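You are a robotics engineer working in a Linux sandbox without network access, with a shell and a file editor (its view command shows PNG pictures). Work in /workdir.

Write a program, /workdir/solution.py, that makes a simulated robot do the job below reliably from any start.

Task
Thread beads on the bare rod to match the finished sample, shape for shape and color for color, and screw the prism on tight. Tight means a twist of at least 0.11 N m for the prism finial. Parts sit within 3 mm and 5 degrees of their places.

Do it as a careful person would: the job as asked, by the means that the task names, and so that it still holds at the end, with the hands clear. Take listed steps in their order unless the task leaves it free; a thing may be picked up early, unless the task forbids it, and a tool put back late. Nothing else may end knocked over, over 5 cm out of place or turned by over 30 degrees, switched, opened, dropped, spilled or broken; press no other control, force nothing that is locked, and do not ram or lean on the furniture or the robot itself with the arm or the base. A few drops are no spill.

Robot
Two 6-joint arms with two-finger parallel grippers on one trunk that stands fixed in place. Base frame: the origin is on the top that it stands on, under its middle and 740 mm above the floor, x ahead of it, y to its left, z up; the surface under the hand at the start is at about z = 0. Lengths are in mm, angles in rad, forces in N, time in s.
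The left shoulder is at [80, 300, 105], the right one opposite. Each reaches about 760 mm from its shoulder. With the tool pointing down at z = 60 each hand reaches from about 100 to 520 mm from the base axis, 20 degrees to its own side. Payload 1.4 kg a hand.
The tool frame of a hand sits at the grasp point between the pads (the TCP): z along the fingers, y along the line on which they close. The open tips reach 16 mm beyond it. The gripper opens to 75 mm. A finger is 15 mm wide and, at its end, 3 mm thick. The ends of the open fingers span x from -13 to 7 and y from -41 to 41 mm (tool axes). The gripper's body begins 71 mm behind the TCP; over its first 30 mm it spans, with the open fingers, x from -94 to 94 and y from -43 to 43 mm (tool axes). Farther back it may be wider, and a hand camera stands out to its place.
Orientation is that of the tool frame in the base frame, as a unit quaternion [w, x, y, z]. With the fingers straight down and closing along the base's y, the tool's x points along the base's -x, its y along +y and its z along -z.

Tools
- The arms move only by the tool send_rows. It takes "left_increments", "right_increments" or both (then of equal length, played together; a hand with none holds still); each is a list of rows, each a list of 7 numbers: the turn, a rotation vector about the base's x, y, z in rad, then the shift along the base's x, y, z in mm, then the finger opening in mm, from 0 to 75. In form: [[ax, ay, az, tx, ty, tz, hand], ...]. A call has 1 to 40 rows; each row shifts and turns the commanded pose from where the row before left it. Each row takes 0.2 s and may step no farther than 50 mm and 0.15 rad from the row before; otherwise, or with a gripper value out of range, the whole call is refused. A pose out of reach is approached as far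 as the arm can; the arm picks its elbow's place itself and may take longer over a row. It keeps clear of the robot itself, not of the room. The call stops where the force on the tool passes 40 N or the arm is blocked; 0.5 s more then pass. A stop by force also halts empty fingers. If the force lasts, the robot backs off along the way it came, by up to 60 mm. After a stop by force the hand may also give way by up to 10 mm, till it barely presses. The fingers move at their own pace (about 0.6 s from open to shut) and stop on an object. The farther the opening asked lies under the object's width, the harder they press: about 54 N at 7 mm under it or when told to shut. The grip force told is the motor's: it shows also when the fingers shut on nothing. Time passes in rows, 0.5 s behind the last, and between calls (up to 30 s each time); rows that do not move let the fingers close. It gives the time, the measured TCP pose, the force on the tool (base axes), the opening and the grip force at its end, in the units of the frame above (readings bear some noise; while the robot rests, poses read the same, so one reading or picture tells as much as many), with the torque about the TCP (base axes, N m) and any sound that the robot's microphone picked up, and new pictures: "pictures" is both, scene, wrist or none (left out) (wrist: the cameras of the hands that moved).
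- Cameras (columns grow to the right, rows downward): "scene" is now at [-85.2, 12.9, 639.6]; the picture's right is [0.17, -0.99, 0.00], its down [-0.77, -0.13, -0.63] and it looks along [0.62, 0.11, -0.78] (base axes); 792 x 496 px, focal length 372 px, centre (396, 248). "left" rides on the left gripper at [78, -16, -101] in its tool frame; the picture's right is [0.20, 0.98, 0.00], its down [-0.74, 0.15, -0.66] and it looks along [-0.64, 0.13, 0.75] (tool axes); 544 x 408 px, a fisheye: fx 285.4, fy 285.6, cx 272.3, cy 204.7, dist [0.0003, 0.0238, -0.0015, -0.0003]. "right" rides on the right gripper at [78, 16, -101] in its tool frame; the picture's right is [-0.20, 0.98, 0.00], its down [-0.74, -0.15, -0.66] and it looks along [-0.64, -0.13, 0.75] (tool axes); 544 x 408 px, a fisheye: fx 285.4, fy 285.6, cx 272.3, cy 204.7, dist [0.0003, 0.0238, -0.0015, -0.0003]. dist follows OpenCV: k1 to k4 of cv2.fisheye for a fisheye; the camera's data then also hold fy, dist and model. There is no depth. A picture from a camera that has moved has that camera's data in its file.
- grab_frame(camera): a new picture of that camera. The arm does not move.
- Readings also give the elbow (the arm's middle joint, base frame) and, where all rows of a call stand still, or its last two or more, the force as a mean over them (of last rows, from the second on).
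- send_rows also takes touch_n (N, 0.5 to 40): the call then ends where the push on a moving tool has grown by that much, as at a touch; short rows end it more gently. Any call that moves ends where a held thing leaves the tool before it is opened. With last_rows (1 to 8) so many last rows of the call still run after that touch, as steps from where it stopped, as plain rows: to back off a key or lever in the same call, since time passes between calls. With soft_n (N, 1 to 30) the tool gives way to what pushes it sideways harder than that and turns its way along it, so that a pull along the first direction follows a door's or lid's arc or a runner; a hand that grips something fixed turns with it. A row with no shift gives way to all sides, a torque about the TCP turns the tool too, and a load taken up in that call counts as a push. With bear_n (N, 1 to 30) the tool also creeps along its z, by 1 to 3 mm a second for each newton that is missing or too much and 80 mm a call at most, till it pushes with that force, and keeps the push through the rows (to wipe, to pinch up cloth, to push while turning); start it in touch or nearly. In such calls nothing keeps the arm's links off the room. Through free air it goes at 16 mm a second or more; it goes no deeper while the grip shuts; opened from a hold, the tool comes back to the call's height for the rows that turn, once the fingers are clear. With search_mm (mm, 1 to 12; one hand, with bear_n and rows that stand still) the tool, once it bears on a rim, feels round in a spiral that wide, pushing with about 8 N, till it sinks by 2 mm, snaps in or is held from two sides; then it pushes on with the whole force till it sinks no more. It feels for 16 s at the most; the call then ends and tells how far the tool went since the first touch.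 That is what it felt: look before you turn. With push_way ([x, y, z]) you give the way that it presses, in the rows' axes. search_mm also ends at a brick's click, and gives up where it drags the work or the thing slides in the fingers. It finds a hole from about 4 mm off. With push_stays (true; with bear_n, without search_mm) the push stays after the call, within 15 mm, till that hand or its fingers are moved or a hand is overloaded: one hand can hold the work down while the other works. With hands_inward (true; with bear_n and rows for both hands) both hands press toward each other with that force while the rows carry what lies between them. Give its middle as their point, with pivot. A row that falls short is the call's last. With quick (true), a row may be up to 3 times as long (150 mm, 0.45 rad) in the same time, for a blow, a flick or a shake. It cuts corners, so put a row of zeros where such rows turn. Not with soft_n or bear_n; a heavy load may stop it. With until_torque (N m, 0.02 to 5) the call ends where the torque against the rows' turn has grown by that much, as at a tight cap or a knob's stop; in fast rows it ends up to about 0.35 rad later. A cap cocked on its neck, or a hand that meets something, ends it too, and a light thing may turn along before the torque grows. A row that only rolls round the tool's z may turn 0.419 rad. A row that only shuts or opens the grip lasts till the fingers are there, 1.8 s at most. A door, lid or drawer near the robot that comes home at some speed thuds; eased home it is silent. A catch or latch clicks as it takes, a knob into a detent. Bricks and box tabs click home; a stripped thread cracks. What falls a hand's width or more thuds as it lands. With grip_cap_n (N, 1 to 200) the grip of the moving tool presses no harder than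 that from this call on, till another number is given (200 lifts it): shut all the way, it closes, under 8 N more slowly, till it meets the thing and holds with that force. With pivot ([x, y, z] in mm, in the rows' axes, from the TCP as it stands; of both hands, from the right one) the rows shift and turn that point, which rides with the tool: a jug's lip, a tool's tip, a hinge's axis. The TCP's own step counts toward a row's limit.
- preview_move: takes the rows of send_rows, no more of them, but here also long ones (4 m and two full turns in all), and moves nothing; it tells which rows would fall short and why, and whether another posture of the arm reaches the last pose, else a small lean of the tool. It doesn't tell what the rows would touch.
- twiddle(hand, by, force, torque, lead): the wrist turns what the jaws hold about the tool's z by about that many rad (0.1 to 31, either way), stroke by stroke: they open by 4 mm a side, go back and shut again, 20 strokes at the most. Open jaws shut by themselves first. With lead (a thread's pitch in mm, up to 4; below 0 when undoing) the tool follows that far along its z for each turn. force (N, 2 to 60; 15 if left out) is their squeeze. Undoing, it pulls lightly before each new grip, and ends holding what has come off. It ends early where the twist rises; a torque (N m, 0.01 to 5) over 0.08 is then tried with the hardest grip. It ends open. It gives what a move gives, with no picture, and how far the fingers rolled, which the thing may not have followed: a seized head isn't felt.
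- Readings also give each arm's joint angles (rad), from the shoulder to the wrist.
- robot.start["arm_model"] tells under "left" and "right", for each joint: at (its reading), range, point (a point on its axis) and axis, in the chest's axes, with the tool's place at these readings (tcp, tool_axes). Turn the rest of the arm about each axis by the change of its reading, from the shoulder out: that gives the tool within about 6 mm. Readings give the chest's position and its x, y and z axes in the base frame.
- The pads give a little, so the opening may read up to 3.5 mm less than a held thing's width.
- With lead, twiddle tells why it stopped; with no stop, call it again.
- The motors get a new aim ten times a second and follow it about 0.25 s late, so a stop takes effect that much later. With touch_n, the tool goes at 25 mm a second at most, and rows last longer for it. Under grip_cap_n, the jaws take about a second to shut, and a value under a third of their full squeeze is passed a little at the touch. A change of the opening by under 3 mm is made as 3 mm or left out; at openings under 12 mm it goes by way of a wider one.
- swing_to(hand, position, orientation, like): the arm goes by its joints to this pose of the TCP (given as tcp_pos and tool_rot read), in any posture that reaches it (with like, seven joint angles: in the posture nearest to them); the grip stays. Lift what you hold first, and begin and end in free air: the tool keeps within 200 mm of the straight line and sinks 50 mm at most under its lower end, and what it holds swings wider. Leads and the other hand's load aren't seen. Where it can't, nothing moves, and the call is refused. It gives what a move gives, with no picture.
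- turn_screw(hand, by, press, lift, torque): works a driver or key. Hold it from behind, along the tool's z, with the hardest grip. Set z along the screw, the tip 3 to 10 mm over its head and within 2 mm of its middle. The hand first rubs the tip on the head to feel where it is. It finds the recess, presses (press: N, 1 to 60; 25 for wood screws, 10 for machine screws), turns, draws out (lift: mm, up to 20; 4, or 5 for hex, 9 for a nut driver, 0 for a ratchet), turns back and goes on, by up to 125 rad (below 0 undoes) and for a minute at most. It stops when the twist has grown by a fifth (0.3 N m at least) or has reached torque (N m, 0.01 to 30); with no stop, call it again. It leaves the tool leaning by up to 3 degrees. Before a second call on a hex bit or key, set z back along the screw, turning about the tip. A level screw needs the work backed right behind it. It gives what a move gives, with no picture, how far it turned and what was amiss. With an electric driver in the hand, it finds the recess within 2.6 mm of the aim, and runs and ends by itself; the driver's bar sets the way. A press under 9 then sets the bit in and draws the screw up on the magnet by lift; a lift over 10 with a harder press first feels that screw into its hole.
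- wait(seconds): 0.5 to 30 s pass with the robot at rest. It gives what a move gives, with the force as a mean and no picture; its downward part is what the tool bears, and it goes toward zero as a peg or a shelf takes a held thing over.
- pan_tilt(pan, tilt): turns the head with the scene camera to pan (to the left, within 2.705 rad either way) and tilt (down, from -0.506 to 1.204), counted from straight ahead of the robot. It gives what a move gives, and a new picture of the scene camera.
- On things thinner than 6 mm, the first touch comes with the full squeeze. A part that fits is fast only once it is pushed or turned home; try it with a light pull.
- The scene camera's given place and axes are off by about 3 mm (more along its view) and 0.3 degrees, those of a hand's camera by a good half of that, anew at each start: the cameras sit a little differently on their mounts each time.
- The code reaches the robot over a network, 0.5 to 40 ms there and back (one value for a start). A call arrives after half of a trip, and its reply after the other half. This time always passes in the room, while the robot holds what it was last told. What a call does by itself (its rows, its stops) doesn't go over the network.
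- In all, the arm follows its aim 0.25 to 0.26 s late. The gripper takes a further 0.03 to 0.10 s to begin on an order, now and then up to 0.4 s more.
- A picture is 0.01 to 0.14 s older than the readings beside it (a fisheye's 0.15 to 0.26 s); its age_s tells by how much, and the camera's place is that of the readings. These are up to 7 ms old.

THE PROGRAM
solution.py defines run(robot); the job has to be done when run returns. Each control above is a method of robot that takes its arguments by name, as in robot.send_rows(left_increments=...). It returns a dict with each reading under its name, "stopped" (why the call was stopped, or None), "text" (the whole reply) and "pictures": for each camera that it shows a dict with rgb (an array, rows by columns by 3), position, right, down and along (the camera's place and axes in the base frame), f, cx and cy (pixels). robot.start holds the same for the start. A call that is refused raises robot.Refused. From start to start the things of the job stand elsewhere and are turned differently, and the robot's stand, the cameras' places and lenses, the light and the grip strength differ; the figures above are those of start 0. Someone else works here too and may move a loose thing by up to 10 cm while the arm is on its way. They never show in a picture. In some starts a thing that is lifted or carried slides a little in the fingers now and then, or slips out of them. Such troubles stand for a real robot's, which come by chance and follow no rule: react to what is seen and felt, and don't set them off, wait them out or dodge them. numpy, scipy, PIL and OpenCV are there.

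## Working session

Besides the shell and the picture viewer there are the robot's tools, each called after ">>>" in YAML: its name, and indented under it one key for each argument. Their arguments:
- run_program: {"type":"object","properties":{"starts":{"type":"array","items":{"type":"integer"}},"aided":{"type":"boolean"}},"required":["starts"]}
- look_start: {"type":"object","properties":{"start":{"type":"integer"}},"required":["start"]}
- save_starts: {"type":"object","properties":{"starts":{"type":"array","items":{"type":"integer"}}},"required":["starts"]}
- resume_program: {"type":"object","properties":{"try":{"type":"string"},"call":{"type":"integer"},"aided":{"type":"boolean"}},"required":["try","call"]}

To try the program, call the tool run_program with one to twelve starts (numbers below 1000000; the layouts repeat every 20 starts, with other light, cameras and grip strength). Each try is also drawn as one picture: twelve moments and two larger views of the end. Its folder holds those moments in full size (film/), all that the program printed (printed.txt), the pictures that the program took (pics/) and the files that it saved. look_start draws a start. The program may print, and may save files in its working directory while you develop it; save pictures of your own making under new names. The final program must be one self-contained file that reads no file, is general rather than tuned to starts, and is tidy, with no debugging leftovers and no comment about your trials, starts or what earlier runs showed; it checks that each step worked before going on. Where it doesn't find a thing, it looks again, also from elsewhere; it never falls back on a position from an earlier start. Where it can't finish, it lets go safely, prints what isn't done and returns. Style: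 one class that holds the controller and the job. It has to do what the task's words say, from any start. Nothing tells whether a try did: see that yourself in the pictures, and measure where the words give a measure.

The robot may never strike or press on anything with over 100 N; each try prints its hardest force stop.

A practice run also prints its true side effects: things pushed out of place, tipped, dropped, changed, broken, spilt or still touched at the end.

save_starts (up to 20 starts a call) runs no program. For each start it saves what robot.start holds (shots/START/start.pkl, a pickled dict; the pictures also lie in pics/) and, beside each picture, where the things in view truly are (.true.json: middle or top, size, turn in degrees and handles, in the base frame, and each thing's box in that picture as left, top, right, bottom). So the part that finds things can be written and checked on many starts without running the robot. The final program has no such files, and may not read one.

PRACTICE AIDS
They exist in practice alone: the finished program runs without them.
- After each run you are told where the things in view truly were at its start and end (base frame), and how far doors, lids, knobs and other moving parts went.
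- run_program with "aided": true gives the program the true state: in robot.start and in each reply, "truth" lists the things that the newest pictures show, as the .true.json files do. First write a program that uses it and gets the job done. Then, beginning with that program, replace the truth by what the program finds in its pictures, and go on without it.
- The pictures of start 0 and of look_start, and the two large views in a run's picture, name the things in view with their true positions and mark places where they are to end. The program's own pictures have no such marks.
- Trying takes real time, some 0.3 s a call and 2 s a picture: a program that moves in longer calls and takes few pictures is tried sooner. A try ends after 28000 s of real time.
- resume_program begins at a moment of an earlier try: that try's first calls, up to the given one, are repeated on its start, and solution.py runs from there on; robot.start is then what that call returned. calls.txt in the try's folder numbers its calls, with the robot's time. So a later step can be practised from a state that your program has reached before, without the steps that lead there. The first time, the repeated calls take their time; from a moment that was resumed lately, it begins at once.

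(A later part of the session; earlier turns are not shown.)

```bash
cd /workdir; cat src/f_*.py
```

```text
# ---------------------------------------------------------------- the job

HEAD_POLE = [block((0, 0), 25, 60), block((0, 0), 90, 46), block((-35, 0), 250, 35), block((-130, 0), 560, 45)]
UNSEEN_SIDES = [block((300, y + 200 * np.sign(y)), 280, 0, 0, (900, 200)) for y in (WORK_LOW[1], WORK_HIGH[1])]
RAISED_POSTURE = np.array([0, -0.2, 1.4, 0.8, 0, 0])
PAD = np.array([0.0, 0.0, 7.0])
TIP_CORNERS = np.array([[7, 0, 16], [-2, 0, 16]])
MOST_LEAD = np.array([0.06, 0.06, 0.06, 9, 9, 12])
LIFT, HOVER, CLEAR = 60, 10, 28
BODY_ZONE = 200
FORCE_NOISE, ENTERING_FORCE, HOLDING_FORCES = 4.5, 3, (25, 21, 17)
SEATING_TWIST, TIGHT_TWIST, AIMED_TWIST = 0.07, 0.135, 0.18
SLIDING_DRAG, MOST_DRAG = 7, 14


def make_thing(kind, colour, p, R=np.eye(3)):
    """A bead, the prism or a stand, with what each picture told of its place, its shape and its hole."""
    return SimpleNamespace(kind=kind, colour=colour, shape=None, p=p, R=R, sights={}, fits={}, holes={}, scores={},
                           examined=[], faith=0)


def length_of(thing):
    return 2 * PRISM_HALF if thing.kind == "prism" else SHAPES[thing.shape].height


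def extent(thing, way):
    vertices = np.vstack([NUT, GLASS]) if thing.kind == "prism" else SHAPES[thing.shape].vertices
    return np.ptp(way @ thing.R @ vertices.T, axis=-1)


def lying(thing):
    return abs(thing.R[2, 2]) < 0.95


def hole_of(bead):
    """The way that a bead's hole runs by all its sightings, and how sure that is."""
    evidence = sum(bead.holes.values(), 0.25 * (HOLE_POSES[:, 2, 2] > 0.99))
    return HOLE_POSES[np.argmax(evidence), :, 2], evidence.max()


def steepness(view, p):
    return unit(view.p - p)[2]


def name_of(thing):
    return "the prism" if thing.colour == "brass" else f"the {thing.shape} {thing.colour} bead"


def make_load(thing, p, R):
    """A thing as it sits in a tool that takes it at this pose, and how often to try it on the rod in that grip."""
    axes, by_nut = R.T @ thing.R, thing.kind == "prism" and (p + R @ PAD - thing.p) @ thing.R[:, 2] < NUT_MIDDLE / 2
    if thing.kind == "bead" and lying(thing) and axes[0, 2] > 0:
        axes = axes * [1, -1, -1]
    return SimpleNamespace(thing=thing, p=(thing.p - p) @ R, R=axes, rest_axes=axes,
                           lean=np.arctan2(-R[2, 0], -R[2, 2]), size=PRISM_HALF if thing.kind == "prism" else 17,
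                           width=22 if by_nut else extent(thing, R[:, 1]),
                           tries=0 if by_nut or abs(axes[1, 2]) > 0.1 else 2)


def raised(p, R, height):
    """The tool pose on the way up from this one, which runs between straight up and straight back."""
    return p + np.asarray(height)[..., None] * unit(UP - R[..., 2]), R


def pose_on_rod(load, heading, tip, gap):
    """The tool pose that holds the load upright, its lower end this far over the rod's tip; high up it draws back."""
    axis = load.R[:, 2]
    R = attitude(heading, np.arctan2(-axis[0], -axis[2]))
    R = turn(np.cross(R @ axis, UP)) @ R
    back = np.maximum(gap - HOVER, 0)[..., None] * 1.5 * yawed(heading)[..., 0]
    return tip + np.multiply.outer(gap + length_of(load.thing) / 2, UP) - back - R @ load.p, R


def pose_on_prism(middle, heading, lean):
    R = attitude(heading, lean)
    return middle + 5 * UP - 4 * R[..., 2], R


class BeadThreader:
    def __init__(self, robot):
        self.robot = robot
        self.arms = [make_arm(robot.start, side) for side in ("left", "right")]
        self.head = SimpleNamespace(side="scene", errors=np.zeros(6))
        self.random = np.random.default_rng(0)
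        self.reply = self.rod = self.sample = None
        self.loose, self.former, self.walls, self.clutter, self.pattern, self.stack = [], [], [], [], [], []
        self.occupied = (CELLS[..., 0] > 72) & (self.from_body(CELLS) > 150)
        self.troubles = RuntimeError, ValueError, robot.Refused
        self.combed, self.twists = False, [0.0]
        self.read(robot.start)

    # ------------------------------------------------------------ moving

    def read(self, reply):
        self.reply = reply
        for arm in self.arms:
            q = read_joints(arm, reply)
            arm.play = np.clip(arm.play - (q[0] - arm.q[0]), -BACKLASH, BACKLASH)
            arm.q, arm.width = q, reply[arm.side + "_gripper_width"]
            arm.p, arm.R = true_pose(arm, q, arm.play)

    def other(self, arm):
        return self.arms[arm is self.arms[0]]

    def send(self, arm, postures):
        """Sends a row for each posture and tells whether all of them ran freely."""
        points, _, axes = chain(arm, np.reshape(postures, (-1, 6)))
        rows = []
        for p, R in zip(points[:, 6], axes):
            before, arm.aim, arm.command = arm.command, (p, R), (p + arm.lead[3:], turn(arm.lead[:3]) @ R)
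            step = difference(arm.command, before)
            parts = 1 + int(max(norm(step[:3]) / 0.149, norm(step[3:]) / 49))
            rows += [np.r_[step / parts, arm.opening].tolist()] * parts
        for first in range(0, len(rows), 40):
            self.read(self.robot.send_rows(**{arm.side + "_increments": rows[first:first + 40]}))
            cut_short = self.reply["stopped"] or "out of reach" in self.reply["text"]
            if cut_short:
                self.rebase(arm)
            if arm.load is not None and (arm.width < 0.4 * arm.load.width or "left the tool" in self.reply["text"]):
                lost, arm.load = arm.load.thing, None
                raise RuntimeError(f"{name_of(lost)} left the fingers")
            if cut_short:
                return False
        return "leant on" not in self.reply["text"]

    def trim(self, arm, shift_gain, turn_gain=0.0):
        """Makes the next rows take up a share of what the soft joints trail their command by."""
        trail = difference(arm.aim, tool_reading(self.reply, arm.side))
        arm.lead = np.clip(arm.lead + np.r_[turn_gain * trail[:3], shift_gain * trail[3:]], -MOST_LEAD, MOST_LEAD)

    def pressure(self, arm):
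        """How hard a hand pushes down, if that stands out from the reading's noise."""
        reading = self.reply[arm.side + "_force"][2]
        return reading if reading > FORCE_NOISE else 0.0

    def rebase(self, arm):
        """Counts the rows from the command that holds the hand as it is, as the robot does after a call cut short."""
        points, _, R = chain(arm, pressing(arm, arm.q, -self.pressure(arm) * UP))
        arm.aim = arm.command = points[6], R

    def follow(self, arm, postures, pace):
        """Runs through closely spaced postures at up to pace mm a row, easing in and out."""
        points, _, R = chain(arm, postures)
        turned = np.maximum(norm(turn_vector(R[1:] @ inverse(R[:-1]))), np.abs(np.diff(postures, axis=0)).max(1))
        along = np.r_[0, np.cumsum(np.maximum(norm(np.diff(points[:, 6], axis=0)), 300 * turned) + 1e-6)]
        count = int(np.ceil(along[-1] / pace)) + 3
        steps = np.minimum(np.minimum(np.arange(count) + 1, count - np.arange(count)), 4)
        return self.send(arm, interpolate(np.cumsum(steps) / steps.sum() * along[-1], along, postures))

    def glide(self, arm, p, R, pace=20):
        share = np.linspace(0, 1, 12)[:, None]
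        postures = solve(arm, arm.p + share * (p - arm.p), turn(share * turn_vector(R @ arm.R.T)) @ arm.R)
        return self.follow(arm, np.clip(postures, arm.low - 0.03, arm.high + 0.03), pace)

    def settle(self, arm, p, R, tolerance, tries=5):
        for _ in range(tries):
            if norm((p - arm.p) * [1, 1, 0.6]) < tolerance:
                break
            self.trim(arm, 0.8, 0.3)
            if not self.send(arm, solve(arm, p, R)):
                break
        return norm(p - arm.p)

    def travel(self, arm, goal):
        for _ in range(5):
            if (np.abs(difference(arm.command, tool_reading(self.reply, arm.side))) > 0.8 * MOST_LEAD).any():
                self.rebase(arm)
            if norm((goal - arm.q) * JOINT_LEVERS) < 25:
                return
            path = find_path(arm, goal, self.room(arm), self.random)
            if path is None:
                break
            arm.lead *= 0.5
            self.trim(arm, 0.3, 0.3)
            self.follow(arm, np.vstack([joint_line(a, b) for a, b in zip(path, path[1:])]), 40)
            if self.reply["stopped"] or ("leant on" in self.reply["text"] and goal is not arm.parked):
                break
        arm.failed.append(goal)
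        raise RuntimeError(f"the {arm.side} arm found no free way")

    def park(self, *arms):
        for arm in arms:
            self.travel(arm, arm.parked)

    def grip(self, arm, opening, force=200):
        arm.opening = float(opening)
        self.read(self.robot.send_rows(**{arm.side + "_increments": [[0] * 6 + [arm.opening]]}, grip_cap_n=force))

    # ------------------------------------------------------------ the room as it is known

    def stack_top(self):
        return SEAT + sum(length_of(piece) - BEDDING for piece in self.stack)

    def rod_tip(self):
        return self.rod.p * LEVEL + ROD_TOP * UP

    def from_body(self, p):
        """How far a place is from the nearest of the robot's three feet."""
        return np.min([norm((p - foot) * LEVEL) for foot in (0, *(arm.base for arm in self.arms))], axis=0)

    def room(self, mover=None, without=None, parked=False, foot_top=FOOT_TOP):
        blocks = HEAD_POLE + UNSEEN_SIDES + self.walls + self.clutter
        for thing in self.loose:
            if thing is not without:
                half = (PRISM_HALF - PRISM_RADIUS, 0) if thing.kind == "prism" else (0, 0)
                blocks.append(block(thing.p, thing.p[2] + extent(thing, UP) / 2, 17, bearing(thing.R[:, 2]), half))
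        for stand in filter(None, (self.rod, self.sample)):
            blocks.append(block(stand.p, foot_top, 0, bearing(stand.R[:, 0]), (FOOT_HALF, FOOT_HALF)))
            if stand is not without:
                top = SAMPLE_TOP if stand is self.sample else self.stack_top()
                blocks += [block(stand.p, top, 17), block(stand.p, ROD_TOP, 3)]
        balls = [arm_balls(arm, arm.parked if parked else arm.q, arm.width) for arm in self.arms if arm is not mover]
        return SimpleNamespace(blocks=blocks, balls=np.vstack(balls))

    def floor_at(self, p):
        on_foot = any(np.abs((p - stand.p) @ stand.R)[:2].max() < FOOT_HALF for stand in (self.rod, self.sample))
        return FOOT_TOP if on_foot else 0

    def retire(self, thing):
        """Keeps the sightings of a thing that leaves its place, for they still tell about the cameras."""
        if len(thing.sights) > 1:
            self.former.append(SimpleNamespace(p=thing.p, sights=thing.sights))
        thing.sights = {}

    def forget(self, thing):
        self.retire(thing)
        self.loose = [other for other in self.loose if other is not thing]

    # ------------------------------------------------------------ seeing

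    def look(self, *cameras):
        self.read(self.robot.wait(seconds=0.5))
        views = []
        for camera in cameras:
            view = make_view(self.robot.grab_frame(camera=camera.side)["pictures"][camera.side])
            scene = camera is self.head
            view.camera, view.key = camera, "scene" if scene else (camera.side, self.reply["t"])
            view.state = np.r_[view.p, turn_vector(view.R)] if scene else np.r_[camera.q, camera.play]
            self.place_view(view)
            views.append(view)
        return views

    def place_view(self, view):
        view.p, view.R = camera_pose(view.camera, view.state)
        view.jaws = [(arm.p + sign * (arm.width / 2 + 1) * arm.R[:, 1], arm.R * [1, sign, 1])
                     for arm in self.arms for sign in (1, -1)]

    def adjust(self, view):
        calibrate(self.arms + [self.head], [self.rod, self.sample] + self.loose + self.former)
        self.read(self.reply)
        self.place_view(view)

    def in_sight(self, view, p, thing=None):
        return (in_frame(view, p, 18 * view.f[0] / norm(p - view.p)) and not behind_fingers(view, p[None])[0]
                and not hidden(view.p, p, self.room(without=thing)))

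    def note(self, view, thing, seen, offset=0 * UP, blur=1.0):
        doubt = blur * np.hypot(0.35 / view.f[0], 0.4 / norm(seen - view.p))
        thing.sights[view.key, round(offset[2])] = SimpleNamespace(
            side=view.camera.side, state=view.state, way=unit(seen - view.p) @ view.R, offset=offset, doubt=doubt)

    def follow_up(self, view, thing, seen):
        """Takes a thing that shows clearly beside its known place as moved."""
        if norm(np.cross(unit(seen - view.p), thing.p - view.p)) > 4 or not thing.sights:
            self.retire(thing)
            thing.p = landing(view, seen - view.p, thing.p[2])
            thing.fits, thing.holes, thing.examined = {}, {}, []

    def fit_loose(self, view, thing, reach):
        """How each shape that the thing may have fits near its known place, and the best of these fits."""
        if thing.kind == "prism":
            found = fit_prism(view, thing.p + NUT_MIDDLE * thing.R[:, 2], reach)
            return {"prism": found}, found
        base, (hole, evidence) = thing.p * LEVEL + self.floor_at(thing.p) * UP, hole_of(thing)
        for axes in ([hole], [hole, *yawed(np.arange(0, 180, 15) * DEG)[:, 0]]):
            fits = {shape: fit_loose_bead(view, thing.colour, base, shape, axes, reach)
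                    for shape in shapes_of(thing.colour)}
            best = max(fits.values(), key=lambda found: found.score)
            if evidence > 0.6 or best.match > (0.75 if thing.colour in HUES else 0.9):
                break
        return fits, best

    def sight_loose(self, view, thing, reach, needed, trusted=True):
        """Seeks a bead or the prism near its known place and notes where, in what shape and how turned it shows."""
        fits, found = self.fit_loose(view, thing, reach)
        if found.match < needed * (0.55 if thing.kind == "prism" else 1):
            return False
        before = hole_of(thing)[0]
        if trusted:
            self.follow_up(view, thing, found.p)
        if thing.kind == "bead" and thing.colour in HUES:
            thing.holes[view.key] = hole_depths(view, found.p, 22 if found is fits["cube"] else 27)
            if abs(rest_poses("round", hole_of(thing)[0])[0, :, 2] @ rest_poses("round", before)[0, :, 2]) < 0.99:
                thing.fits = {}
                fits, found = self.fit_loose(view, thing, reach)
        thing.fits[view.key] = (view.f[0] / norm(thing.p - view.p) * found.match) ** 3, fits
        weights, all_fits = zip(*thing.fits.values())
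        thing.scores = {shape: np.average([f[shape].score for f in all_fits], weights=weights) for shape in fits}
        thing.shape = max(fits, key=thing.scores.get)
        thing.R = all_fits[np.argmax(weights)][thing.shape].R
        thing.p = thing.p * LEVEL + (self.floor_at(thing.p) + extent(thing, UP) / 2) * UP
        self.note(view, thing, found.p, blur=4 if lying(thing) else 0.9 / found.match)
        return True

    def sight_stand(self, view, stand):
        """Notes where a stand's foot and its bare tip show."""
        foot = fit([view], [(FOOT_FACE, "white")], stand.p, stand.R, [3, 3, 3, 0, 0, 0.1], 6)
        if self.in_sight(view, stand.p, stand) and steepness(view, stand.p) > 0.25 and foot.match > 0.5:
            if view.camera is self.head:
                self.follow_up(view, stand, foot.p)
                stand.R = foot.R
            self.note(view, stand, foot.p)
        bare = stand is self.rod and self.stack_top() < ROD_TOP - 30
        if bare and view.camera is not self.head and self.in_sight(view, self.rod_tip(), stand):
            tip = fit([view], [rod_part(25)], self.rod_tip(), stand.R, [3, 3, 3, 0, 0, 0], 6)
            if tip.match > 0.55:
                self.note(view, stand, tip.p, self.rod_tip() - stand.p, 1.5)

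    def taken(self, p):
        return any(norm(p - thing.p) < (18 if thing.kind == "bead" else 30)
                   for thing in [self.rod, self.sample] + self.loose)

    def candidates(self, view):
        """Things that may show in a picture and are not yet known."""
        spots = []
        for colour, way, width in colour_blobs(view, self.loose):
            p = landing(view, way, 13 + self.floor_at(landing(view, way, 13 + FOOT_TOP)))
            if 11 < width * norm(p - view.p) < (28 if colour == "brass" else 48):
                spots.append((colour, p))
        for colour, p in spots + list(disc_spots(view)):
            inside = (WORK_LOW < p[:2]).all() and (p[:2] < WORK_HIGH).all()
            if inside and not self.taken(p) and steepness(view, p) > 0.45 and self.in_sight(view, p):
                kind, middle = ("prism", p - NUT_MIDDLE * UP) if colour == "brass" else ("bead", p)
                yield make_thing(kind, colour, middle)

    def survey(self, view):
        """Brings what is known of the room, the arms and the cameras up to date with a picture."""
        self.clutter = []
        for stand in (self.rod, self.sample):
            self.sight_stand(view, stand)
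        for thing in self.loose:
            if self.in_sight(view, thing.p, thing) and (view.camera is self.head or norm(thing.p - view.p) < 520):
                steep = steepness(view, thing.p) > 0.35
                seen = self.sight_loose(view, thing, 7, 0.55, trusted=steep)
                thing.faith = min(thing.faith + steep * (1 if seen else -1), 2)
                listed_twice = sum(norm(other.p - thing.p) < 10 for other in self.loose) > 1
                if thing.faith < 0 or listed_twice:
                    self.forget(thing)
        self.adjust(view)
        for thing in self.candidates(view):
            if (self.sight_loose(view, thing, 8, 0.7) and not self.taken(thing.p)
                    and convincing(view, thing.colour, thing.shape, thing.fits[view.key][1][thing.shape])):
                self.loose.append(thing)
        for thing in self.loose:
            if list(thing.fits) == [view.key]:
                self.occupied &= norm(CELLS - thing.p) > 45
        if view.camera is self.head:
            mark_clutter(view, self.room(), self.occupied)
        self.clutter = clutter_blocks(self.occupied)

    def find_stands(self, view):
        """Finds the sample and the rod where they are not yet known, or no longer stand."""
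        feet = find_feet(view)
        if self.sample is None or self.rod is None:
            for foot in feet[::-1]:
                if foot.bare:
                    self.rod = make_thing("stand", None, foot.p, foot.R)
                elif foot.beaded:
                    self.sample = make_thing("stand", None, foot.p, foot.R)
        else:
            feet = [foot for foot in feet if foot.match > 0.65]
            apart = np.array([[norm(foot.p - stand.p) for foot in feet] for stand in (self.rod, self.sample)])
            for i, j in zip(*linear_sum_assignment(np.minimum(apart, 150))):
                if apart[i, j] < 150:
                    stand = (self.rod, self.sample)[i]
                    self.follow_up(view, stand, feet[j].p)
                    stand.R = feet[j].R
        return self.sample is not None and self.rod is not None

    def overview(self):
        """Surveys the whole table from the head, with the arms out of the way."""
        self.park(*self.arms)
        for pan in (0, 0.4, -0.4):
            if norm(np.subtract(self.reply["head pan, tilt"], [pan, 0.98])) > 0.02:
                self.read(self.robot.pan_tilt(pan=pan, tilt=0.98))
            view, = self.look(self.head)
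            if pan == 0:
                self.walls = [block((find_wall(view) + 165, 0), 2000, 0, 0, (200, 2000))]
            if self.find_stands(view):
                self.survey(view)
                return view
        raise RuntimeError("the rod or the sample is nowhere to be seen")

    def vantages(self, arm, target, distances, elevations, margin, subject=None, roll=0.0):
        """Free postures from which the hand's camera has a point in clear sight, and the camera's place in each."""
        uniform = self.random.uniform
        for count, aside in ((1200, 0), (4000, 0.7)):
            heading = bearing(target - arm.base) + (1.5 + aside) * uniform(-1, 1, count)
            down = uniform(*elevations, count) * DEG
            way = attitude(heading, np.pi / 2 - down)[..., 2]
            eyes = target - uniform(*distances, (count, 1)) * way
            R = attitude(heading + uniform(-aside, aside, count), uniform(58 - 25 * aside, 75, count) * DEG - down)
            R = turn(way * uniform(-roll, roll, (count, 1))) @ R
            q, local = solve(arm, eyes - R @ arm.eye, R), apply(inverse(R @ arm.eye_axes), way)
            fine = (slack(arm, q) > 0.05) & (np.abs(local[:, 0]) < 0.68) & (np.abs(local[:, 1] + 0.34) < 0.24)
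            q, eyes = q[fine], eyes[fine]
            good = (clearance(arm, q, self.room(arm), 75) > margin) & ~hidden(eyes, target, self.room(arm, subject))
            if good.sum() > 5:
                break
        return q[good], eyes[good]

    def look_from(self, arm, q, opening=75):
        arm.opening = float(opening)
        self.travel(arm, q)
        return self.look(arm)[0]

    def learn_arm(self, arm):
        """Learns an arm's errors by looking at the beads and the rod from postures that differ widely."""
        self.park(*self.arms)
        visited, aligned = [], 0
        for _ in range(14):
            beads = np.array([thing.p for thing in self.loose if thing.colour in HUES])
            if aligned < 5:
                target = beads[self.random.choice(len(beads), 4 if aligned else 30)].mean(0)
                q, _ = self.vantages(arm, target, (230, 420), (35, 80), 35 if aligned > 1 else 60, roll=0.2 * aligned)
            else:
                q, _ = self.vantages(arm, self.rod_tip(), (170, 300), (15, 45), 25, self.rod)
            if not len(q):
                continue
            eyes, axes = eye_pose(arm, q)
            local = unit(beads - eyes[:, None]) @ axes
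            shown = ((local[..., 2] > 0.72) & (-0.5 < local[..., 1]) & (local[..., 1] < -0.1)).sum(1)
            novelty = np.min([norm(q - earlier) for earlier in visited], axis=0) if visited else 0
            visited.append(q[np.argmax(np.minimum(shown, 5) + 0.1 * shown + aligned * novelty)])
            view = self.look_from(arm, visited[-1])
            if aligned < 5:
                if not align(view, self.loose):
                    continue
                for thing in self.loose:
                    if thing.kind == "bead" and self.in_sight(view, thing.p, thing):
                        self.sight_loose(view, thing, 12, 0.6, trusted=False)
                self.adjust(view)
            self.survey(view)
            if aligned in (3, 5):
                self.survey(*self.look(self.head))
            aligned += 1
            if aligned == 8:
                break
        if aligned < 3:
            raise RuntimeError(f"the {arm.side} hand's camera did not recognise the beads")

    def side_views(self, arm, stand):
        """Pictures of a stand's column from the side, at three heights."""
        views = []
        for height in (60, 140, 220):
            target = stand.p * LEVEL + height * UP
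            q, eyes = self.vantages(arm, target, (170, 380), (0, 25), 25, stand)
            if len(q):
                views.append(self.look_from(arm, q[np.argmin(norm(eyes - target) + 1.5 * (eyes - target)[:, 2])]))
                self.survey(views[-1])
        return views

    def study(self):
        """Finds the things, calibrates the arms and reads the sample."""
        for arm in self.arms:
            self.glide(arm, *true_pose(arm, RAISED_POSTURE), 30)
        self.persist(3, self.overview)
        if sum(thing.colour in HUES for thing in self.loose) < 3:
            raise RuntimeError("the beads are nowhere to be seen")
        for arm in self.arms:
            self.persist(3, self.learn_arm, arm)
            self.persist(3, self.overview)
        self.persist(3, self.read_sample)

    def read_sample(self):
        """Reads the sample with one hand after the other till two readings agree."""
        readings = []
        for arm in 4 * self.arms:
            views = self.side_views(arm, self.sample)
            self.park(arm)
            beads = views and read_stack(views, self.sample.p)
            reading = ", ".join(f"{bead.shape} {bead.colour}" for bead in beads)
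            if beads and reading in readings:
                print(f"The sample, from the bottom: {reading}.")
                self.pattern = beads
                return
            readings.append(reading)
        raise RuntimeError("the sample could not be read")
```

```bash
cd /workdir; sed -n 1,330p src/g_*.py
```

```text
    # ------------------------------------------------------------ choosing and planning

    def wanted(self):
        """The loose thing that goes on the rod next, or None if none is known."""
        slots = self.pattern[len(self.stack):]
        if not slots:
            prisms = [thing for thing in self.loose if thing.kind == "prism"]
            return max(prisms, key=lambda thing: thing.faith + thing.scores["prism"], default=None)
        slots = [slot for slot in slots if slot.colour == slots[0].colour]
        beads = [thing for thing in self.loose if thing.colour == slots[0].colour]
        misfit = np.full((len(slots), len(beads) + len(slots)), 0.15 if self.combed else 0.03)
        for i, slot in enumerate(slots):
            for k, bead in enumerate(beads):
                common = max(slot.scores[shape] + bead.scores[shape] for shape in bead.scores)
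                misfit[i, k] = slot.scores[slot.shape] + 0.99 * bead.scores[bead.shape] - common - 0.002 * bead.faith
        choice = linear_sum_assignment(misfit)[1][0]
        return beads[choice] if choice < len(beads) else None

    def look_at(self, thing):
        """Looks at a loose thing from close by, and from a new side."""
        options = []
        for arm in self.arms:
            q, eyes = self.vantages(arm, thing.p, (160, 320), (30, 60), 25, thing)
            apart = np.subtract.outer(bearing(eyes - thing.p), thing.examined)
            novelty = (np.abs(np.sin(apart)) + 0.5 * np.abs(np.sin(apart / 2))).min(1, initial=1.4)
            merit = novelty - norm(eyes - thing.p) / 400 - unit(eyes - thing.p)[:, 2]
            options += zip(merit, [arm] * len(q), q, bearing(eyes - thing.p))
        if options:
            _, arm, q, side = max(options, key=lambda option: option[0])
            thing.examined.append(side)
            self.park(self.other(arm))
            self.survey(self.look_from(arm, q))

    def examine(self, bead):
        """Looks at a coloured bead till its shape and the way of its hole are plain."""
        for _ in range(6):
            plain = hole_of(bead)[1] > 0.9 and any(weight > 0.5 for weight, _ in bead.fits.values())
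            if plain or len(bead.examined) >= 5 or not any(bead is thing for thing in self.loose):
                return
            self.look_at(bead)

    def seek(self):
        """The thing that goes on next; the hands' cameras comb the table if the head does not see it."""
        colours = [slot.colour for slot in self.pattern[len(self.stack):][:1] if slot.colour in HUES]
        spots = [stand.p * LEVEL + 100 * unit(stand.p * LEVEL) + 13 * UP for stand in (self.rod, self.sample)]
        spots += [np.array([x, y, 13.0]) for x in (330, 540, 120) for y in (120, -120, 370, -370)]
        for spot in spots:
            for arm in sorted(self.arms, key=lambda arm: norm(arm.base - spot)):
                for bead in self.loose:
                    if bead.colour in colours:
                        self.examine(bead)
                if self.combed or self.wanted() is not None:
                    return self.wanted()
                self.park(self.other(arm))
                q, eyes = self.vantages(arm, spot, (220, 420), (35, 85), 30)
                if len(q):
                    self.survey(self.look_from(arm, q[np.argmax(unit(eyes - spot)[:, 2])]))
        self.combed = True
        return self.seek()

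    def rod_heading(self, arm, load):
        """The best heading at which this arm can put its load on the rod, and its merit (-inf if there is none)."""
        headings = bearing(self.rod.p - arm.base) + np.arange(-70, 71, 5) * DEG
        gaps = np.array([[-10 if load.thing.kind == "prism" else -50], [HOVER], [CLEAR]])
        q = solve(arm, *pose_on_rod(load, headings, self.rod_tip(), gaps))
        free, gap = slack(arm, q).min(0), clearance(arm, q, self.room(arm, self.rod, parked=True), 50).min(0)
        across = np.abs(np.sin(headings - bearing(self.rod.p - self.other(arm).base)))
        merit = np.where((free > 0.01) & (gap > 12), 10 * np.minimum(free, 0.2) + np.minimum(gap, 40) / 20 + across
                         - 0.7 * np.abs(q[1, :, 4]), -np.inf)
        return headings[np.argmax(merit)], merit.max()

    def over_table(self, arm, p, R, room, opening):
        """For tool poses at the table: the postures above them, and their merit (-inf where the way is barred)."""
        q = solve(arm, *raised(p, R, [[0], [LIFT / 2], [LIFT]]))
        free, gap = slack(arm, q).min(0), np.full(len(p), -1.0)
        gap[free > 0.01] = clearance(arm, q[:, free > 0.01], room, opening, tips_down=True).min(0)
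        failures = sum(np.exp(-norm(q[2] - posture) / 0.7) for posture in arm.failed)
        return q[2], np.where(gap > 0, 10 * np.minimum(free, 0.15) + 1.5 * np.sqrt(np.clip(gap, 0, 18))
                              - 0.7 * np.abs(q[0, :, 4]) - 0.3 * np.abs(q[0, :, 5]) - 5 * failures, -np.inf)

    def grasps(self, arm, thing, room):
        """The ways in which an arm can take a thing, best first."""
        if lying(thing):
            step = {"prism": 180, "round": 30}.get(thing.shape, 90)
            headings = bearing(thing.R[:, 2]) + np.arange(0, 360, step) * DEG
            leans = np.arange(-45, 46, 7.5)
        else:
            sides = SHAPES[thing.shape].sides
            headings = bearing(thing.R[:, 0]) + (np.arange(sides) + 0.5) * 2 * np.pi / sides
            leans = np.array([-30, -15, 0, 15, 30, 34, 38, 42, 45, 47])
        offsets = [0, NUT_MIDDLE - 2] if thing.kind == "prism" else [0]
        heading, lean, offset = combinations(headings, leans * DEG, offsets)
        R = attitude(heading, lean)
        p = thing.p + np.outer(offset, thing.R[:, 2]) - R @ PAD
        p[:, 2] = np.maximum(p[:, 2], thing.p[2] - extent(thing, UP) / 2 + 1.5 - (R @ TIP_CORNERS.T)[:, 2].min(1))
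        opening = extent(thing, R[..., 1]).max() + 15
        above, merit = self.over_table(arm, p, R, room, opening)
        merit += 2 * np.exp(-norm((above - arm.q) * JOINT_LEVERS) / 40) - lying(thing) * np.abs(lean + 0.4) + offset / 6
        return [SimpleNamespace(arm=arm, p=p[i], R=R[i], above=above[i], merit=merit[i], opening=opening,
                                load=make_load(thing, p[i], R[i])) for i in np.argsort(-merit) if merit[i] > -np.inf]

    def permitted(self, grasp):
        """Whether the robot, which keeps clear of itself, would take the hand all the way down to a grasp."""
        if self.from_body(grasp.p) > BODY_ZONE:
            return True
        arm = grasp.arm
        for q in solve(arm, *raised(grasp.p, grasp.R, [0, LIFT / 2, LIFT])):
            points, _, axes = chain(arm, np.linspace(arm.q, q, 5)[1:])
            poses = [arm.command, *zip(points[:, 6], axes)]
            rows = [np.r_[difference(b, a), min(75, grasp.opening + 6)].tolist() for a, b in zip(poses, poses[1:])]
            if "last pose" in self.robot.preview_move(**{arm.side + "_increments": rows})["text"]:
                return False
        return True

    def direct_grasp(self, thing, known_as):
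        """The best grasp with which a thing can go straight to the rod, or None."""
        options = []
        for arm in self.arms:
            at_rod = {}
            for grasp in self.grasps(arm, thing, self.room(arm, known_as, parked=True)):
                key = tuple(np.round(grasp.load.R[:, 2], 2))
                if key not in at_rod:
                    at_rod[key] = self.rod_heading(arm, grasp.load)[1] if grasp.load.tries else -np.inf
                grasp.merit += at_rod[key]
                if grasp.merit > -np.inf:
                    options.append(grasp)
        return next(filter(self.permitted, sorted(options, key=lambda grasp: -grasp.merit)), None)

    def handy_place(self, arm, load):
        """A free place to put a load down, if possible one from which it can go straight to the rod."""
        room = self.room(arm, load.thing, parked=True)
        spots = self.random.uniform([130, -330, 0], [480, 330, 0], (4000, 3))
        space = np.minimum(block_gaps(spots, room.blocks), 70) * (self.from_body(spots) > BODY_ZONE)
        spots, space = spots[space > 40][:500] + extent(load.thing, UP) / 2 * UP, space[space > 40][:500]
        R = attitude(bearing(spots - arm.base) + self.random.uniform(-2, 2, len(spots)), load.lean)
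        p = spots - R @ load.p
        above, merit = self.over_table(arm, p, R, room, load.width + 15)
        merit, places = merit + space / 15, []
        for i in self.random.permutation(np.argsort(-merit)[:min(120, np.isfinite(merit).sum())])[:40]:
            moved = make_thing(load.thing.kind, load.thing.colour, spots[i], R[i] @ load.rest_axes)
            moved.shape, moved.scores = load.thing.shape, load.thing.scores
            then = self.direct_grasp(moved, load.thing)
            places.append(SimpleNamespace(p=p[i], R=R[i], above=above[i], thing=moved, useful=then is not None,
                                          merit=merit[i] + (then.merit if then else -10)))
            if sum(place.useful for place in places) == 8:
                break
        return max(places, key=lambda place: place.merit, default=None)

    def plan_grasp(self, thing):
        """The grasp that takes a thing to the rod or, where none does so well, to a handier place; or None."""
        best = self.direct_grasp(thing, thing)
        if best is not None and best.merit > 6.5:
            return best
        for arm in self.arms:
            grasp = next(filter(self.permitted, self.grasps(arm, thing, self.room(arm, thing, parked=True))), None)
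            if grasp:
                place = self.handy_place(arm, grasp.load)
                grasp.merit -= 0 if place and place.useful else 20
                if place and (best is None or grasp.merit > best.merit):
                    best, grasp.load.tries = grasp, 0
        return best

    def ways_out(self, thing):
        """The free shifts along the table after which a hand can get at a thing, each followed by its merit."""
        rooms = [(arm, self.room(arm, thing, parked=True)) for arm in self.arms]
        for length, heading in zip(*combinations([30, 55, 80, 120], np.arange(0, 360, 5) * DEG)):
            path = thing.p + np.r_[0, np.linspace(-26, length, 14)][:, None] * yawed(heading)[:, 0]
            gaps = np.minimum(block_gaps(path, rooms[0][1].blocks), self.from_body(path) - 45)
            if gaps.min() > min(gaps[0] - 2.5, 18):
                moved = SimpleNamespace(**{**vars(thing), "p": path[-1]})
                merits = [grasp.merit for arm, room in rooms for grasp in self.grasps(arm, moved, room)]
                if merits:
                    yield np.r_[moved.p - thing.p, max(merits) + np.minimum(gaps, 35).mean() / 4 - length / 15]

    def plan_push(self, thing):
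        """The best pose from which the fingertips can push a thing along one of its ways out, or None."""
        ways, pushes, uniform, count, opening = list(self.ways_out(thing)), [], self.random.uniform, 6000, 4
        for arm in self.arms if ways else ():
            way, merit = np.split(self.random.choice(ways, count), [3], axis=1)
            R = turn(uniform(-0.7, 0.7, (count, 3)) * LEVEL) @ attitude(uniform(-np.pi, np.pi, count), 0)
            middle = thing.p + uniform(-3, 3, (count, 3)) - R @ TIP_CORNERS.mean(0)
            back = uniform(24, 50, (count, 1))
            p, end = middle - back * unit(way), middle + way - 10 * unit(way)
            above, ease = self.over_table(arm, p, R, self.room(arm, parked=True), opening)
            room = self.room(arm, thing, parked=True)
            for place in np.linspace(p, end, 4)[1:]:
                free = ease > -np.inf
                ease[free] = np.minimum(ease[free], self.over_table(arm, place[free], R[free], room, opening)[1])
            merit = ease + (merit - back / 15)[:, 0] - 6 * R[:, 2, 2] - np.abs((unit(way) * R[..., 1]).sum(1))
            pushes += [SimpleNamespace(arm=arm, p=p[i], R=R[i], above=above[i], merit=merit[i], opening=opening,
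                                       end=end[i]) for i in np.argsort(-merit)[:12] if merit[i] > -np.inf]
        return next(filter(self.permitted, sorted(pushes, key=lambda push: -push.merit)), None)

    # ------------------------------------------------------------ taking and putting down

    def hover_over(self, touch):
        """Brings the fingertips to rest just over the place where they are to work."""
        touch.arm.opening = float(touch.opening)
        self.travel(touch.arm, touch.above)
        self.glide(touch.arm, touch.p + 8 * UP, touch.R, 10)
        self.settle(touch.arm, touch.p + 8 * UP, touch.R, 1.5, 3)

    def push_out(self, thing):
        """Pushes a thing with the fingertips from a place where no hand can grip it."""
        push = self.plan_push(thing)
        if push is None:
            raise RuntimeError(f"no hand can get at {name_of(thing)}")
        self.park(self.other(push.arm))
        self.hover_over(push)
        self.forget(thing)
        if self.glide(push.arm, push.p, push.R, 3):
            self.glide(push.arm, push.end, push.R, 3)
        self.glide(push.arm, *raised(push.arm.p, push.R, LIFT), 10)

    def approach(self):
        """Brings a hand over the next thing and makes sure of it from close by; gives the grasp."""
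        for attempt in range(8):
            thing = self.seek()
            if thing is None:
                break
            grasp = self.plan_grasp(thing)
            if grasp is None:
                self.look_at(thing)
                if self.wanted() is thing and self.plan_grasp(thing) is None:
                    self.push_out(thing)
                self.overview()
                continue
            arm, posture = grasp.arm, grasp.above
            self.park(self.other(arm))
            view = self.look_from(arm, posture, grasp.opening)
            self.survey(view)
            if view.key not in thing.fits and not self.sight_loose(view, thing, 14, 0.5):
                self.forget(thing)
                self.overview()
            elif (self.seek() if attempt < 4 else self.wanted()) is thing:
                grasp = self.plan_grasp(thing)
                if grasp and grasp.arm is arm and norm((grasp.above - arm.q) * JOINT_LEVERS) < 90:
                    return grasp
                if attempt in (2, 3):
                    arm.failed.append(posture)
        raise RuntimeError("the next piece was not found")

    def take(self, grasp):
        arm, thing = grasp.arm, grasp.load.thing
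        arm.opening = float(grasp.opening)
        self.travel(arm, grasp.above)
        for height, tolerance in ((32, 2), (6, 1.5), (0, 0.9)):
            p, R = raised(grasp.p, grasp.R, height)
            if not self.glide(arm, p, R, 10) or norm(arm.p - p) > 9 or self.settle(arm, p, R, tolerance, 3) > 5:
                break
        else:
            self.grip(arm, 0, 40)
            if -7 < arm.width - grasp.load.width < 5:
                self.forget(thing)
                arm.load = grasp.load
                arm.load.p = (thing.p - arm.p) @ arm.R * [1, 0, 1]
            else:
                self.grip(arm, grasp.opening)
        self.glide(arm, *raised(grasp.p, grasp.R, LIFT))
        if arm.load is None:
            arm.failed.append(grasp.above)
            raise RuntimeError(f"the fingers did not get hold of {name_of(thing)}")
        return arm

    def put_down(self, arm):
        load, arm.load = arm.load, None
        place = self.handy_place(arm, load)
        arm.load = load
        if place is None:
            raise RuntimeError(f"there is no free place for {name_of(load.thing)}")
        self.travel(arm, place.above)
        self.glide(arm, place.p + 10 * UP, place.R)
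        self.settle(arm, place.p + 10 * UP, place.R, 2, 3)
        self.glide(arm, place.p - 2 * UP, place.R, 3)
        arm.load = None
        self.grip(arm, load.width + 15)
        self.loose.append(place.thing)
        self.glide(arm, *raised(place.p, place.R, LIFT))

    # ------------------------------------------------------------ threading

    def watch_from_side(self, holder):
        """Brings the other hand's camera to where it sees the rod's tip across the holder's line of sight."""
        arm, tip = self.other(holder), self.rod_tip()
        q, eyes = self.vantages(arm, tip, (170, 400), (2, 18), 25, self.rod)
        if not len(q):
            raise RuntimeError("there is no place to watch the rod from")
        along = unit((eyes - tip) * LEVEL) @ unit((eye_pose(holder, holder.q)[0] - tip) * LEVEL)
        arm.opening = 75.0
        self.travel(arm, q[np.argmin(norm(eyes - tip) + 300 * (along - 0.15) ** 2)])

    def measure_rod(self, views, tip):
        """Finds the rod's tip in the hands' pictures, and shifts the views to agree on it."""
        free = ROD_TOP - self.stack_top() - 1
        parts, span = [rod_part(min(free, length)) for length in (12, 45)], np.inf
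        if free < 20:
            top = self.stack[-1]
            parts = [(SHAPES[top.shape].vertices @ top.R.T + (top.p[2] - ROD_TOP) * UP, top.colour)]
            span = free + length_of(top) - 4
        rod = fit(views, parts, tip * LEVEL + ROD_TOP * UP, np.eye(3), [4, 4, 0, 0.004, 0.004, 0.1], 10, span)
        rod = fit(views, parts, rod.p, rod.R, [3, 3, 2, 0.004, 0.004, 0.1], 2, span)
        for view in views:
            single = fit([view], parts, rod.p, rod.R, [1, 1, 2, 0, 0, 0], 2, span)
            if single.match < 0.3:
                raise RuntimeError("the rod is not where it stood")
            view.shift = rod.p - single.p
            view.p = view.p + view.shift
        return rod.p if free >= 20 else fit(views, [(rod_part(free)[0], None)], rod.p, rod.R, [0.7, 0.7, 0, 0, 0, 0]).p

    def measure_load(self, arm, views, reach, slides=(0,)):
        """Finds how the load, which may have slid down, sits in the fingers; gives the middle of its lower end."""
        load, thing = arm.load, arm.load.thing
        vertices = NUT if thing.kind == "prism" else SHAPES[thing.shape].vertices
        part = vertices, thing.colour if thing.colour in HUES else None
        p, R, spread = arm.p + arm.R @ load.p, arm.R @ load.R, [3, 3, 3, 0.015, 0.015, 0.05]
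        found = max((fit(views, [part], p - slide * UP, R, spread, reach) for slide in slides),
                    key=lambda found: found.match - 0.005 * norm(found.p - p))
        if found.match < 0.25:
            raise RuntimeError(f"{name_of(thing)} does not show in the fingers")
        load.p, load.R = (found.p - arm.p) @ arm.R, arm.R.T @ found.R
        return found.p - found.R[:, 2] * length_of(thing) / 2

    def enter(self, arm, heading, tip, depth):
        """Lowers the load till it is this deep over the tip; where it sticks in its mouth, pushes straight down."""
        p, R = pose_on_rod(arm.load, heading, tip, 0)
        self.glide(arm, p + 2.5 * UP, R, 3)
        self.settle(arm, p + 2.5 * UP, R, 0.6, 6)
        sunk, entered, push = -2, -2, np.zeros(3)
        while entered < depth and sunk - entered < 14 - 8 * abs(R[2, 2]) and push[2] > -ENTERING_FORCE:
```

```bash
cd /workdir; sed -n 331,620p src/g_*.py
```

```text
            if entered > 0.8 and sunk - entered > 3:
                push += 0.4 * LEVEL * np.clip(self.reply[arm.side + "_force"], -2, 2) - 0.5 * UP
            else:
                sunk += 2
                self.trim(arm, 0.8 * LEVEL * (push[2] == 0))
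            self.send(arm, 2 * [pressing(arm, solve(arm, p - sunk * UP, R), push)])
            entered = p[2] - arm.p[2]
        self.send(arm, solve(arm, p - (entered + 2) * UP, R))

    def slip_on(self, arm, heading, tip):
        """Steers the load onto the rod by both hands' cameras; gives the rod's tip."""
        load, cameras = arm.load, (arm, self.other(arm))
        prism = load.thing.kind == "prism"
        for _ in range(6):
            views = self.look(*cameras)
            tip = self.measure_rod(views, tip)
            self.measure_load(arm, views, 8)
            self.enter(arm, heading, tip, 5.5 if prism else 7)
            after = self.look(*cameras)
            for view, earlier in zip(after, views):
                view.p = view.p + earlier.shift
            try:
                tip = self.measure_rod(after, tip) if prism else tip
                end = self.measure_load(arm, after, 5) - tip
            except RuntimeError:
                end = np.zeros(3)
            if norm(end[:2]) < 3.5 and end[2] < (-2.5 if prism else -4.5):
                return tip
            self.glide(arm, *pose_on_rod(load, heading, tip, HOVER), 5)
            caught = self.settle(arm, *pose_on_rod(load, heading, tip, HOVER), 3, 2) > HOVER
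            if caught and norm(end[:2]) < 3.5:
                arm.lead *= 0.3
                self.glide(arm, *pose_on_rod(load, heading, tip, -10), 3)
                return tip
        raise RuntimeError(f"{name_of(load.thing)} would not go on the rod")

    def shows_on_rod(self, view, piece):
        if piece.kind == "prism":
            return fit_nut(view, piece.p + 3 * UP).match > 0.35
        base, cue = piece.p - length_of(piece) / 2 * UP, piece.colour if piece.colour in HUES else None
        found = fit_threaded_bead(view, cue, base, piece.shape, 5)
        piece.R = found.R
        return found.match > 0.4 and colour_at([view], found.p) == piece.colour

    def confirm(self, arm, piece):
        """Counts a piece as mounted if it shows on top of the stack from the side."""
        piece.p = self.rod.p * LEVEL + (self.stack_top() + length_of(piece) / 2) * UP
        self.stack.append(piece)
        for arm in (self.other(arm), arm):
            q, eyes = self.vantages(arm, piece.p, (170, 380), (0, 35), 25, self.rod)
            cost = norm(eyes - piece.p) + eyes[:, 2]
            if len(q) and self.shows_on_rod(self.look_from(arm, q[np.argmin(cost)]), piece):
                return
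        self.stack.pop()

    def thread(self, arm):
        """Brings the load to the rod, puts it on and lets go."""
        load, tip = arm.load, self.rod_tip()
        load.tries -= 1
        heading = self.rod_heading(arm, load)[0]
        self.travel(arm, solve(arm, *pose_on_rod(load, heading, tip, CLEAR)))
        self.settle(arm, *pose_on_rod(load, heading, tip, CLEAR), 3)
        views = self.look(arm)
        self.measure_load(arm, views, 5, slides=(0, 6, 12, 18))
        self.measure_rod(views, tip)
        try:
            self.glide(arm, *pose_on_rod(load, heading, tip, HOVER), 5)
            self.settle(arm, *pose_on_rod(load, heading, tip, HOVER), 3, 2)
            self.watch_from_side(arm)
            tip = self.slip_on(arm, heading, tip)
            if load.thing.kind == "bead":
                self.glide(arm, *pose_on_rod(load, heading, tip, max(-50, self.stack_top() + 2 - ROD_TOP)), 6)
            arm.load = None
            self.grip(arm, load.width + 22)
        finally:
            self.glide(arm, *pose_on_rod(load, heading, tip, CLEAR), 15)
            if arm.load is None:
                self.confirm(arm, load.thing)

    def mount_next(self):
        """Puts the next bead, or after the last one the prism, on the rod."""
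        count, reason = len(self.stack), "the next piece did not get onto the rod"
        for arm in self.arms:
            arm.failed = []
        for attempt in range(14):
            self.combed &= attempt % 7 > 0
            try:
                self.overview()
                arm = next((arm for arm in self.arms if arm.load), None) or self.take(self.approach())
                if arm.load.tries:
                    self.thread(arm)
                else:
                    self.put_down(arm)
            except self.troubles as trouble:
                reason = str(trouble)
                print(f"A setback: {reason}.")
            if len(self.stack) > count:
                return
        raise RuntimeError(reason)

    # ------------------------------------------------------------ screwing

    def plan_strokes(self, arm):
        """The merit, the lean and the falling headings of this arm's longest free stroke round the prism, or None."""
        room, plans = self.room(arm, self.rod, parked=True), []
        headings = bearing(self.rod.p - arm.base) - np.arange(-90, 91, 10) * DEG
        for lean in np.arange(45, 81, 5) * DEG:
            p, R = pose_on_prism(self.stack[-1].p, headings, lean)
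            q = solve(arm, np.array([p, p - 55 * R[..., 2]]), R)
            free = (slack(arm, q) > 0.04) & (clearance(arm, q, room, 75) > 18) & (np.abs(q[..., 4]) < 1.15)
            for first, last in zip(*np.triu_indices(len(headings), 2)):
                if last - first < 12 and free[0, first:last + 1].all() and free[1, (first + last + 1) // 2]:
                    merit = last - first - 5 * abs(lean - 60 * DEG) - np.abs(q[0, [first, last], 4]).max()
                    plans.append(SimpleNamespace(arm=arm, merit=merit, lean=lean, headings=headings[first:last + 1],
                                                 postures=q[:, first:last + 1].reshape(-1, 6)))
        return max(plans, key=lambda plan: plan.merit, default=None)

    def plan_hold(self, strokes):
        """The best pose in which the other hand presses both fingertips on the foot, clear of the strokes, or None."""
        arm, uniform, count = self.other(strokes.arm), self.random.uniform, 6000
        room = self.room(arm, foot_top=FOOT_TOP - 20)
        swept = arm_balls(strokes.arm, strokes.postures[::2], 75)
        room.balls = swept[:, :len(LINK_BALLS) + len(HAND_BALLS)].reshape(-1, 4)
        for opening in (60, 44, 28, 4):
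            lean = uniform(0, 1.05, count)
            R = attitude(bearing(self.rod.p - arm.base) + self.random.normal(0, 0.9, count), lean)
            leeway = FOOT_HALF - 10 - np.abs(R[..., 1] @ self.rod.R) * opening / 2
            spots = np.sin(uniform(-np.pi, np.pi, (count, 3))) * leeway * LEVEL @ self.rod.R.T
            p = self.rod.p + spots - R @ TIP_CORNERS[0]
            above, merit = self.over_table(arm, p, R, room, opening)
            best = np.argmax(merit - norm(spots) / 15 - 2 * lean)
            if merit[best] > -np.inf:
                return SimpleNamespace(arm=arm, p=p[best], R=R[best], above=above[best], opening=opening)
        return None

    def bear_down(self, arm, q, force):
        """Eases the hand's downward push to this force, and tells whether that went freely."""
        return self.send(arm, [pressing(arm, q, -push * UP) for push in np.linspace(self.pressure(arm), force, 20)])

    def hold_foot(self, hold):
        """Presses on the foot, which would otherwise turn along, as firmly as the arm will."""
        arm = hold.arm
        for force in HOLDING_FORCES:
            self.hover_over(hold)
            if self.bear_down(arm, solve(arm, hold.p, hold.R), force) and norm(arm.p - hold.p + 10 * UP) < 20:
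                return
            self.release_foot(hold)
        raise RuntimeError("the fingertips did not come to rest on the foot")

    def release_foot(self, hold):
        self.bear_down(hold.arm, hold.arm.q, 0)
        if norm(hold.arm.p - hold.p) < 0.75 * LIFT:
            self.glide(hold.arm, *raised(hold.p, hold.R, LIFT), 10)

    def twist(self, arm, readings=1):
        """The torque on the hand about the rod's axis."""
        twists = [self.reply[arm.side + "_wrist_torque"][2]]
        for _ in range(readings - 1):
            self.read(self.robot.wait(seconds=0.5))
            twists.append(self.reply[arm.side + "_wrist_torque"][2])
        return np.mean(twists)

    def tight(self, drag):
        """Whether the twist has often been over what is needed; fewer times do if it is high or drags the held foot."""
        times = sum(twist > TIGHT_TWIST for twist in self.twists[-8:])
        return times >= (2 if drag > SLIDING_DRAG else 3 if np.mean(self.twists[-2:]) > AIMED_TWIST else 5)

    def circle(self, arm, middles, headings, lean):
        postures = np.vstack([arm.q, solve(arm, *pose_on_prism(middles, headings, lean))])
        if not self.follow(arm, postures, 25):
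            raise RuntimeError("the hand was stopped on its way round the prism")

    def sight_prism(self, arm, middle):
        found = fit_nut(*self.look(arm), middle)
        if found.match < 0.3:
            raise RuntimeError("the prism does not show on the rod")
        return found.p

    def stroke(self, plan, middles, shift, idle):
        """Grips the prism and turns it in steps while feeling its twist; tells whether it got tight."""
        arm, headings = plan.arm, plan.headings
        self.grip(arm, 0)
        if not 24 < arm.width < 38:
            raise RuntimeError("the fingers did not get hold of the prism")
        done, last = 0.0, len(headings) - 1
        while done < last:
            steps = np.linspace(done, min(last, done + (0.7 if max(self.twists[-2:]) > SEATING_TWIST else 2.8)), 4)[1:]
            way, done = interpolate(steps, np.arange(last + 1), np.c_[middles, headings, idle]), steps[-1]
            self.circle(arm, way[:, :3] + shift, way[:, 3], plan.lean)
            self.twists.append(self.twist(arm) - way[-1, 4])
            if self.twists[-1] > SEATING_TWIST:
                self.read(self.robot.wait(seconds=2.5))
                self.twists[-1] = self.twist(arm, 4) - way[-1, 4]
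            drag = norm((arm.p - pose_on_prism(way[-1, :3], way[-1, 3], plan.lean)[0]) * LEVEL)
            if self.pressure(self.other(arm)) < HOLDING_FORCES[-1] / 2:
                raise RuntimeError("the fingertips no longer press on the foot")
            if self.tight(drag):
                return True
            if drag > MOST_DRAG:
                raise RuntimeError("the foot slides under the fingertips")
        return False

    def turn_prism(self, plan):
        """Turns the prism clockwise, stroke by stroke, till the twist shows that it is tight."""
        arm, lean, headings = plan.arm, plan.lean, plan.headings
        half, middles, idle = len(headings) // 2, np.tile(self.stack[-1].p + 4 * UP, (len(headings), 1)), []
        p, R = pose_on_prism(middles[half], headings[half], lean)
        arm.opening = 70.0
        self.travel(arm, solve(arm, p - 55 * R[:, 2], R))
        try:
            self.glide(arm, p, R, 10)
            self.circle(arm, middles[half::-1], headings[half::-1], lean)
            for i, heading in enumerate(headings):
                self.circle(arm, middles[i], heading, lean)
                idle.append(self.twist(arm, 3))
                middles[i:] = self.sight_prism(arm, middles[i])
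            idle = np.polyval(np.polyfit(headings[1:], idle[1:], 1), headings)
            middles, shift = np.vander(headings, 3) @ np.polyfit(headings, middles, 2), np.zeros(3)
            for _ in range(int(9 * 2 * np.pi / np.ptp(headings))):
                self.circle(arm, middles[::-1] + shift, headings[::-1], lean)
                shift = self.sight_prism(arm, middles[0] + shift) - middles[0]
                self.settle(arm, *pose_on_prism(middles[0] + shift, headings[0], lean), 1.2, 3)
                if self.stroke(plan, middles, shift, idle):
                    return
                self.grip(arm, 70)
            raise RuntimeError("the prism does not get tight")
        finally:
            self.grip(arm, 70)
            here = np.argmin(np.abs(wrap(headings - bearing(arm.R[:, 2]))))
            way = np.linspace(here, half, abs(half - here) + 1).astype(int)
            self.circle(arm, middles[way], headings[way], lean)
            self.glide(arm, p - 55 * R[:, 2], R, 10)

    def screw(self):
        """Screws the prism tight with one hand while the other holds the foot."""
        self.overview()
        self.stack[-1].p[:2] = self.rod.p[:2]
        plans = [(plan, self.plan_hold(plan)) for plan in map(self.plan_strokes, self.arms) if plan]
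        plans = [(plan, hold) for plan, hold in plans if hold]
        if not plans:
            raise RuntimeError("the hands have no room to hold the foot and turn the prism")
        plan, hold = max(plans, key=lambda pair: pair[0].merit + pair[1].opening / 10)
        try:
            self.hold_foot(hold)
            self.turn_prism(plan)
        finally:
            self.release_foot(hold)

    # ------------------------------------------------------------ the whole job

    def persist(self, attempts, step, *arguments):
        """Takes a step again after a setback, so many times in all."""
        for _ in range(attempts - 1):
            try:
                return step(*arguments)
            except self.troubles as trouble:
                print(f"A setback: {trouble}.")
        return step(*arguments)

    def leave(self):
        """Puts down what is still held and takes the hands away."""
        for arm in sorted(self.arms, key=lambda arm: arm.load is not None):
            try:
                if arm.load is not None:
                    self.put_down(arm)
                self.park(arm)
            except self.troubles as trouble:
                print(f"The {arm.side} hand is not clear: {trouble}.")

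    def run(self):
        try:
            self.study()
            for _ in range(len(self.pattern) + 1):
                self.mount_next()
            self.persist(4, self.screw)
            print("Done: the beads match the sample and the prism is screwed on tight.")
        except self.troubles as trouble:
            missing = [name_of(bead) for bead in self.pattern[len(self.stack):]] if self.pattern else ["the beads"]
            missing.append("the prism" if len(self.stack) <= len(self.pattern) else "tightening the prism")
            print(f"Stopped, because {trouble}. Not done: {', '.join(missing)}.")
        finally:
            self.leave()


def run(robot):
    BeadThreader(robot).run()
```

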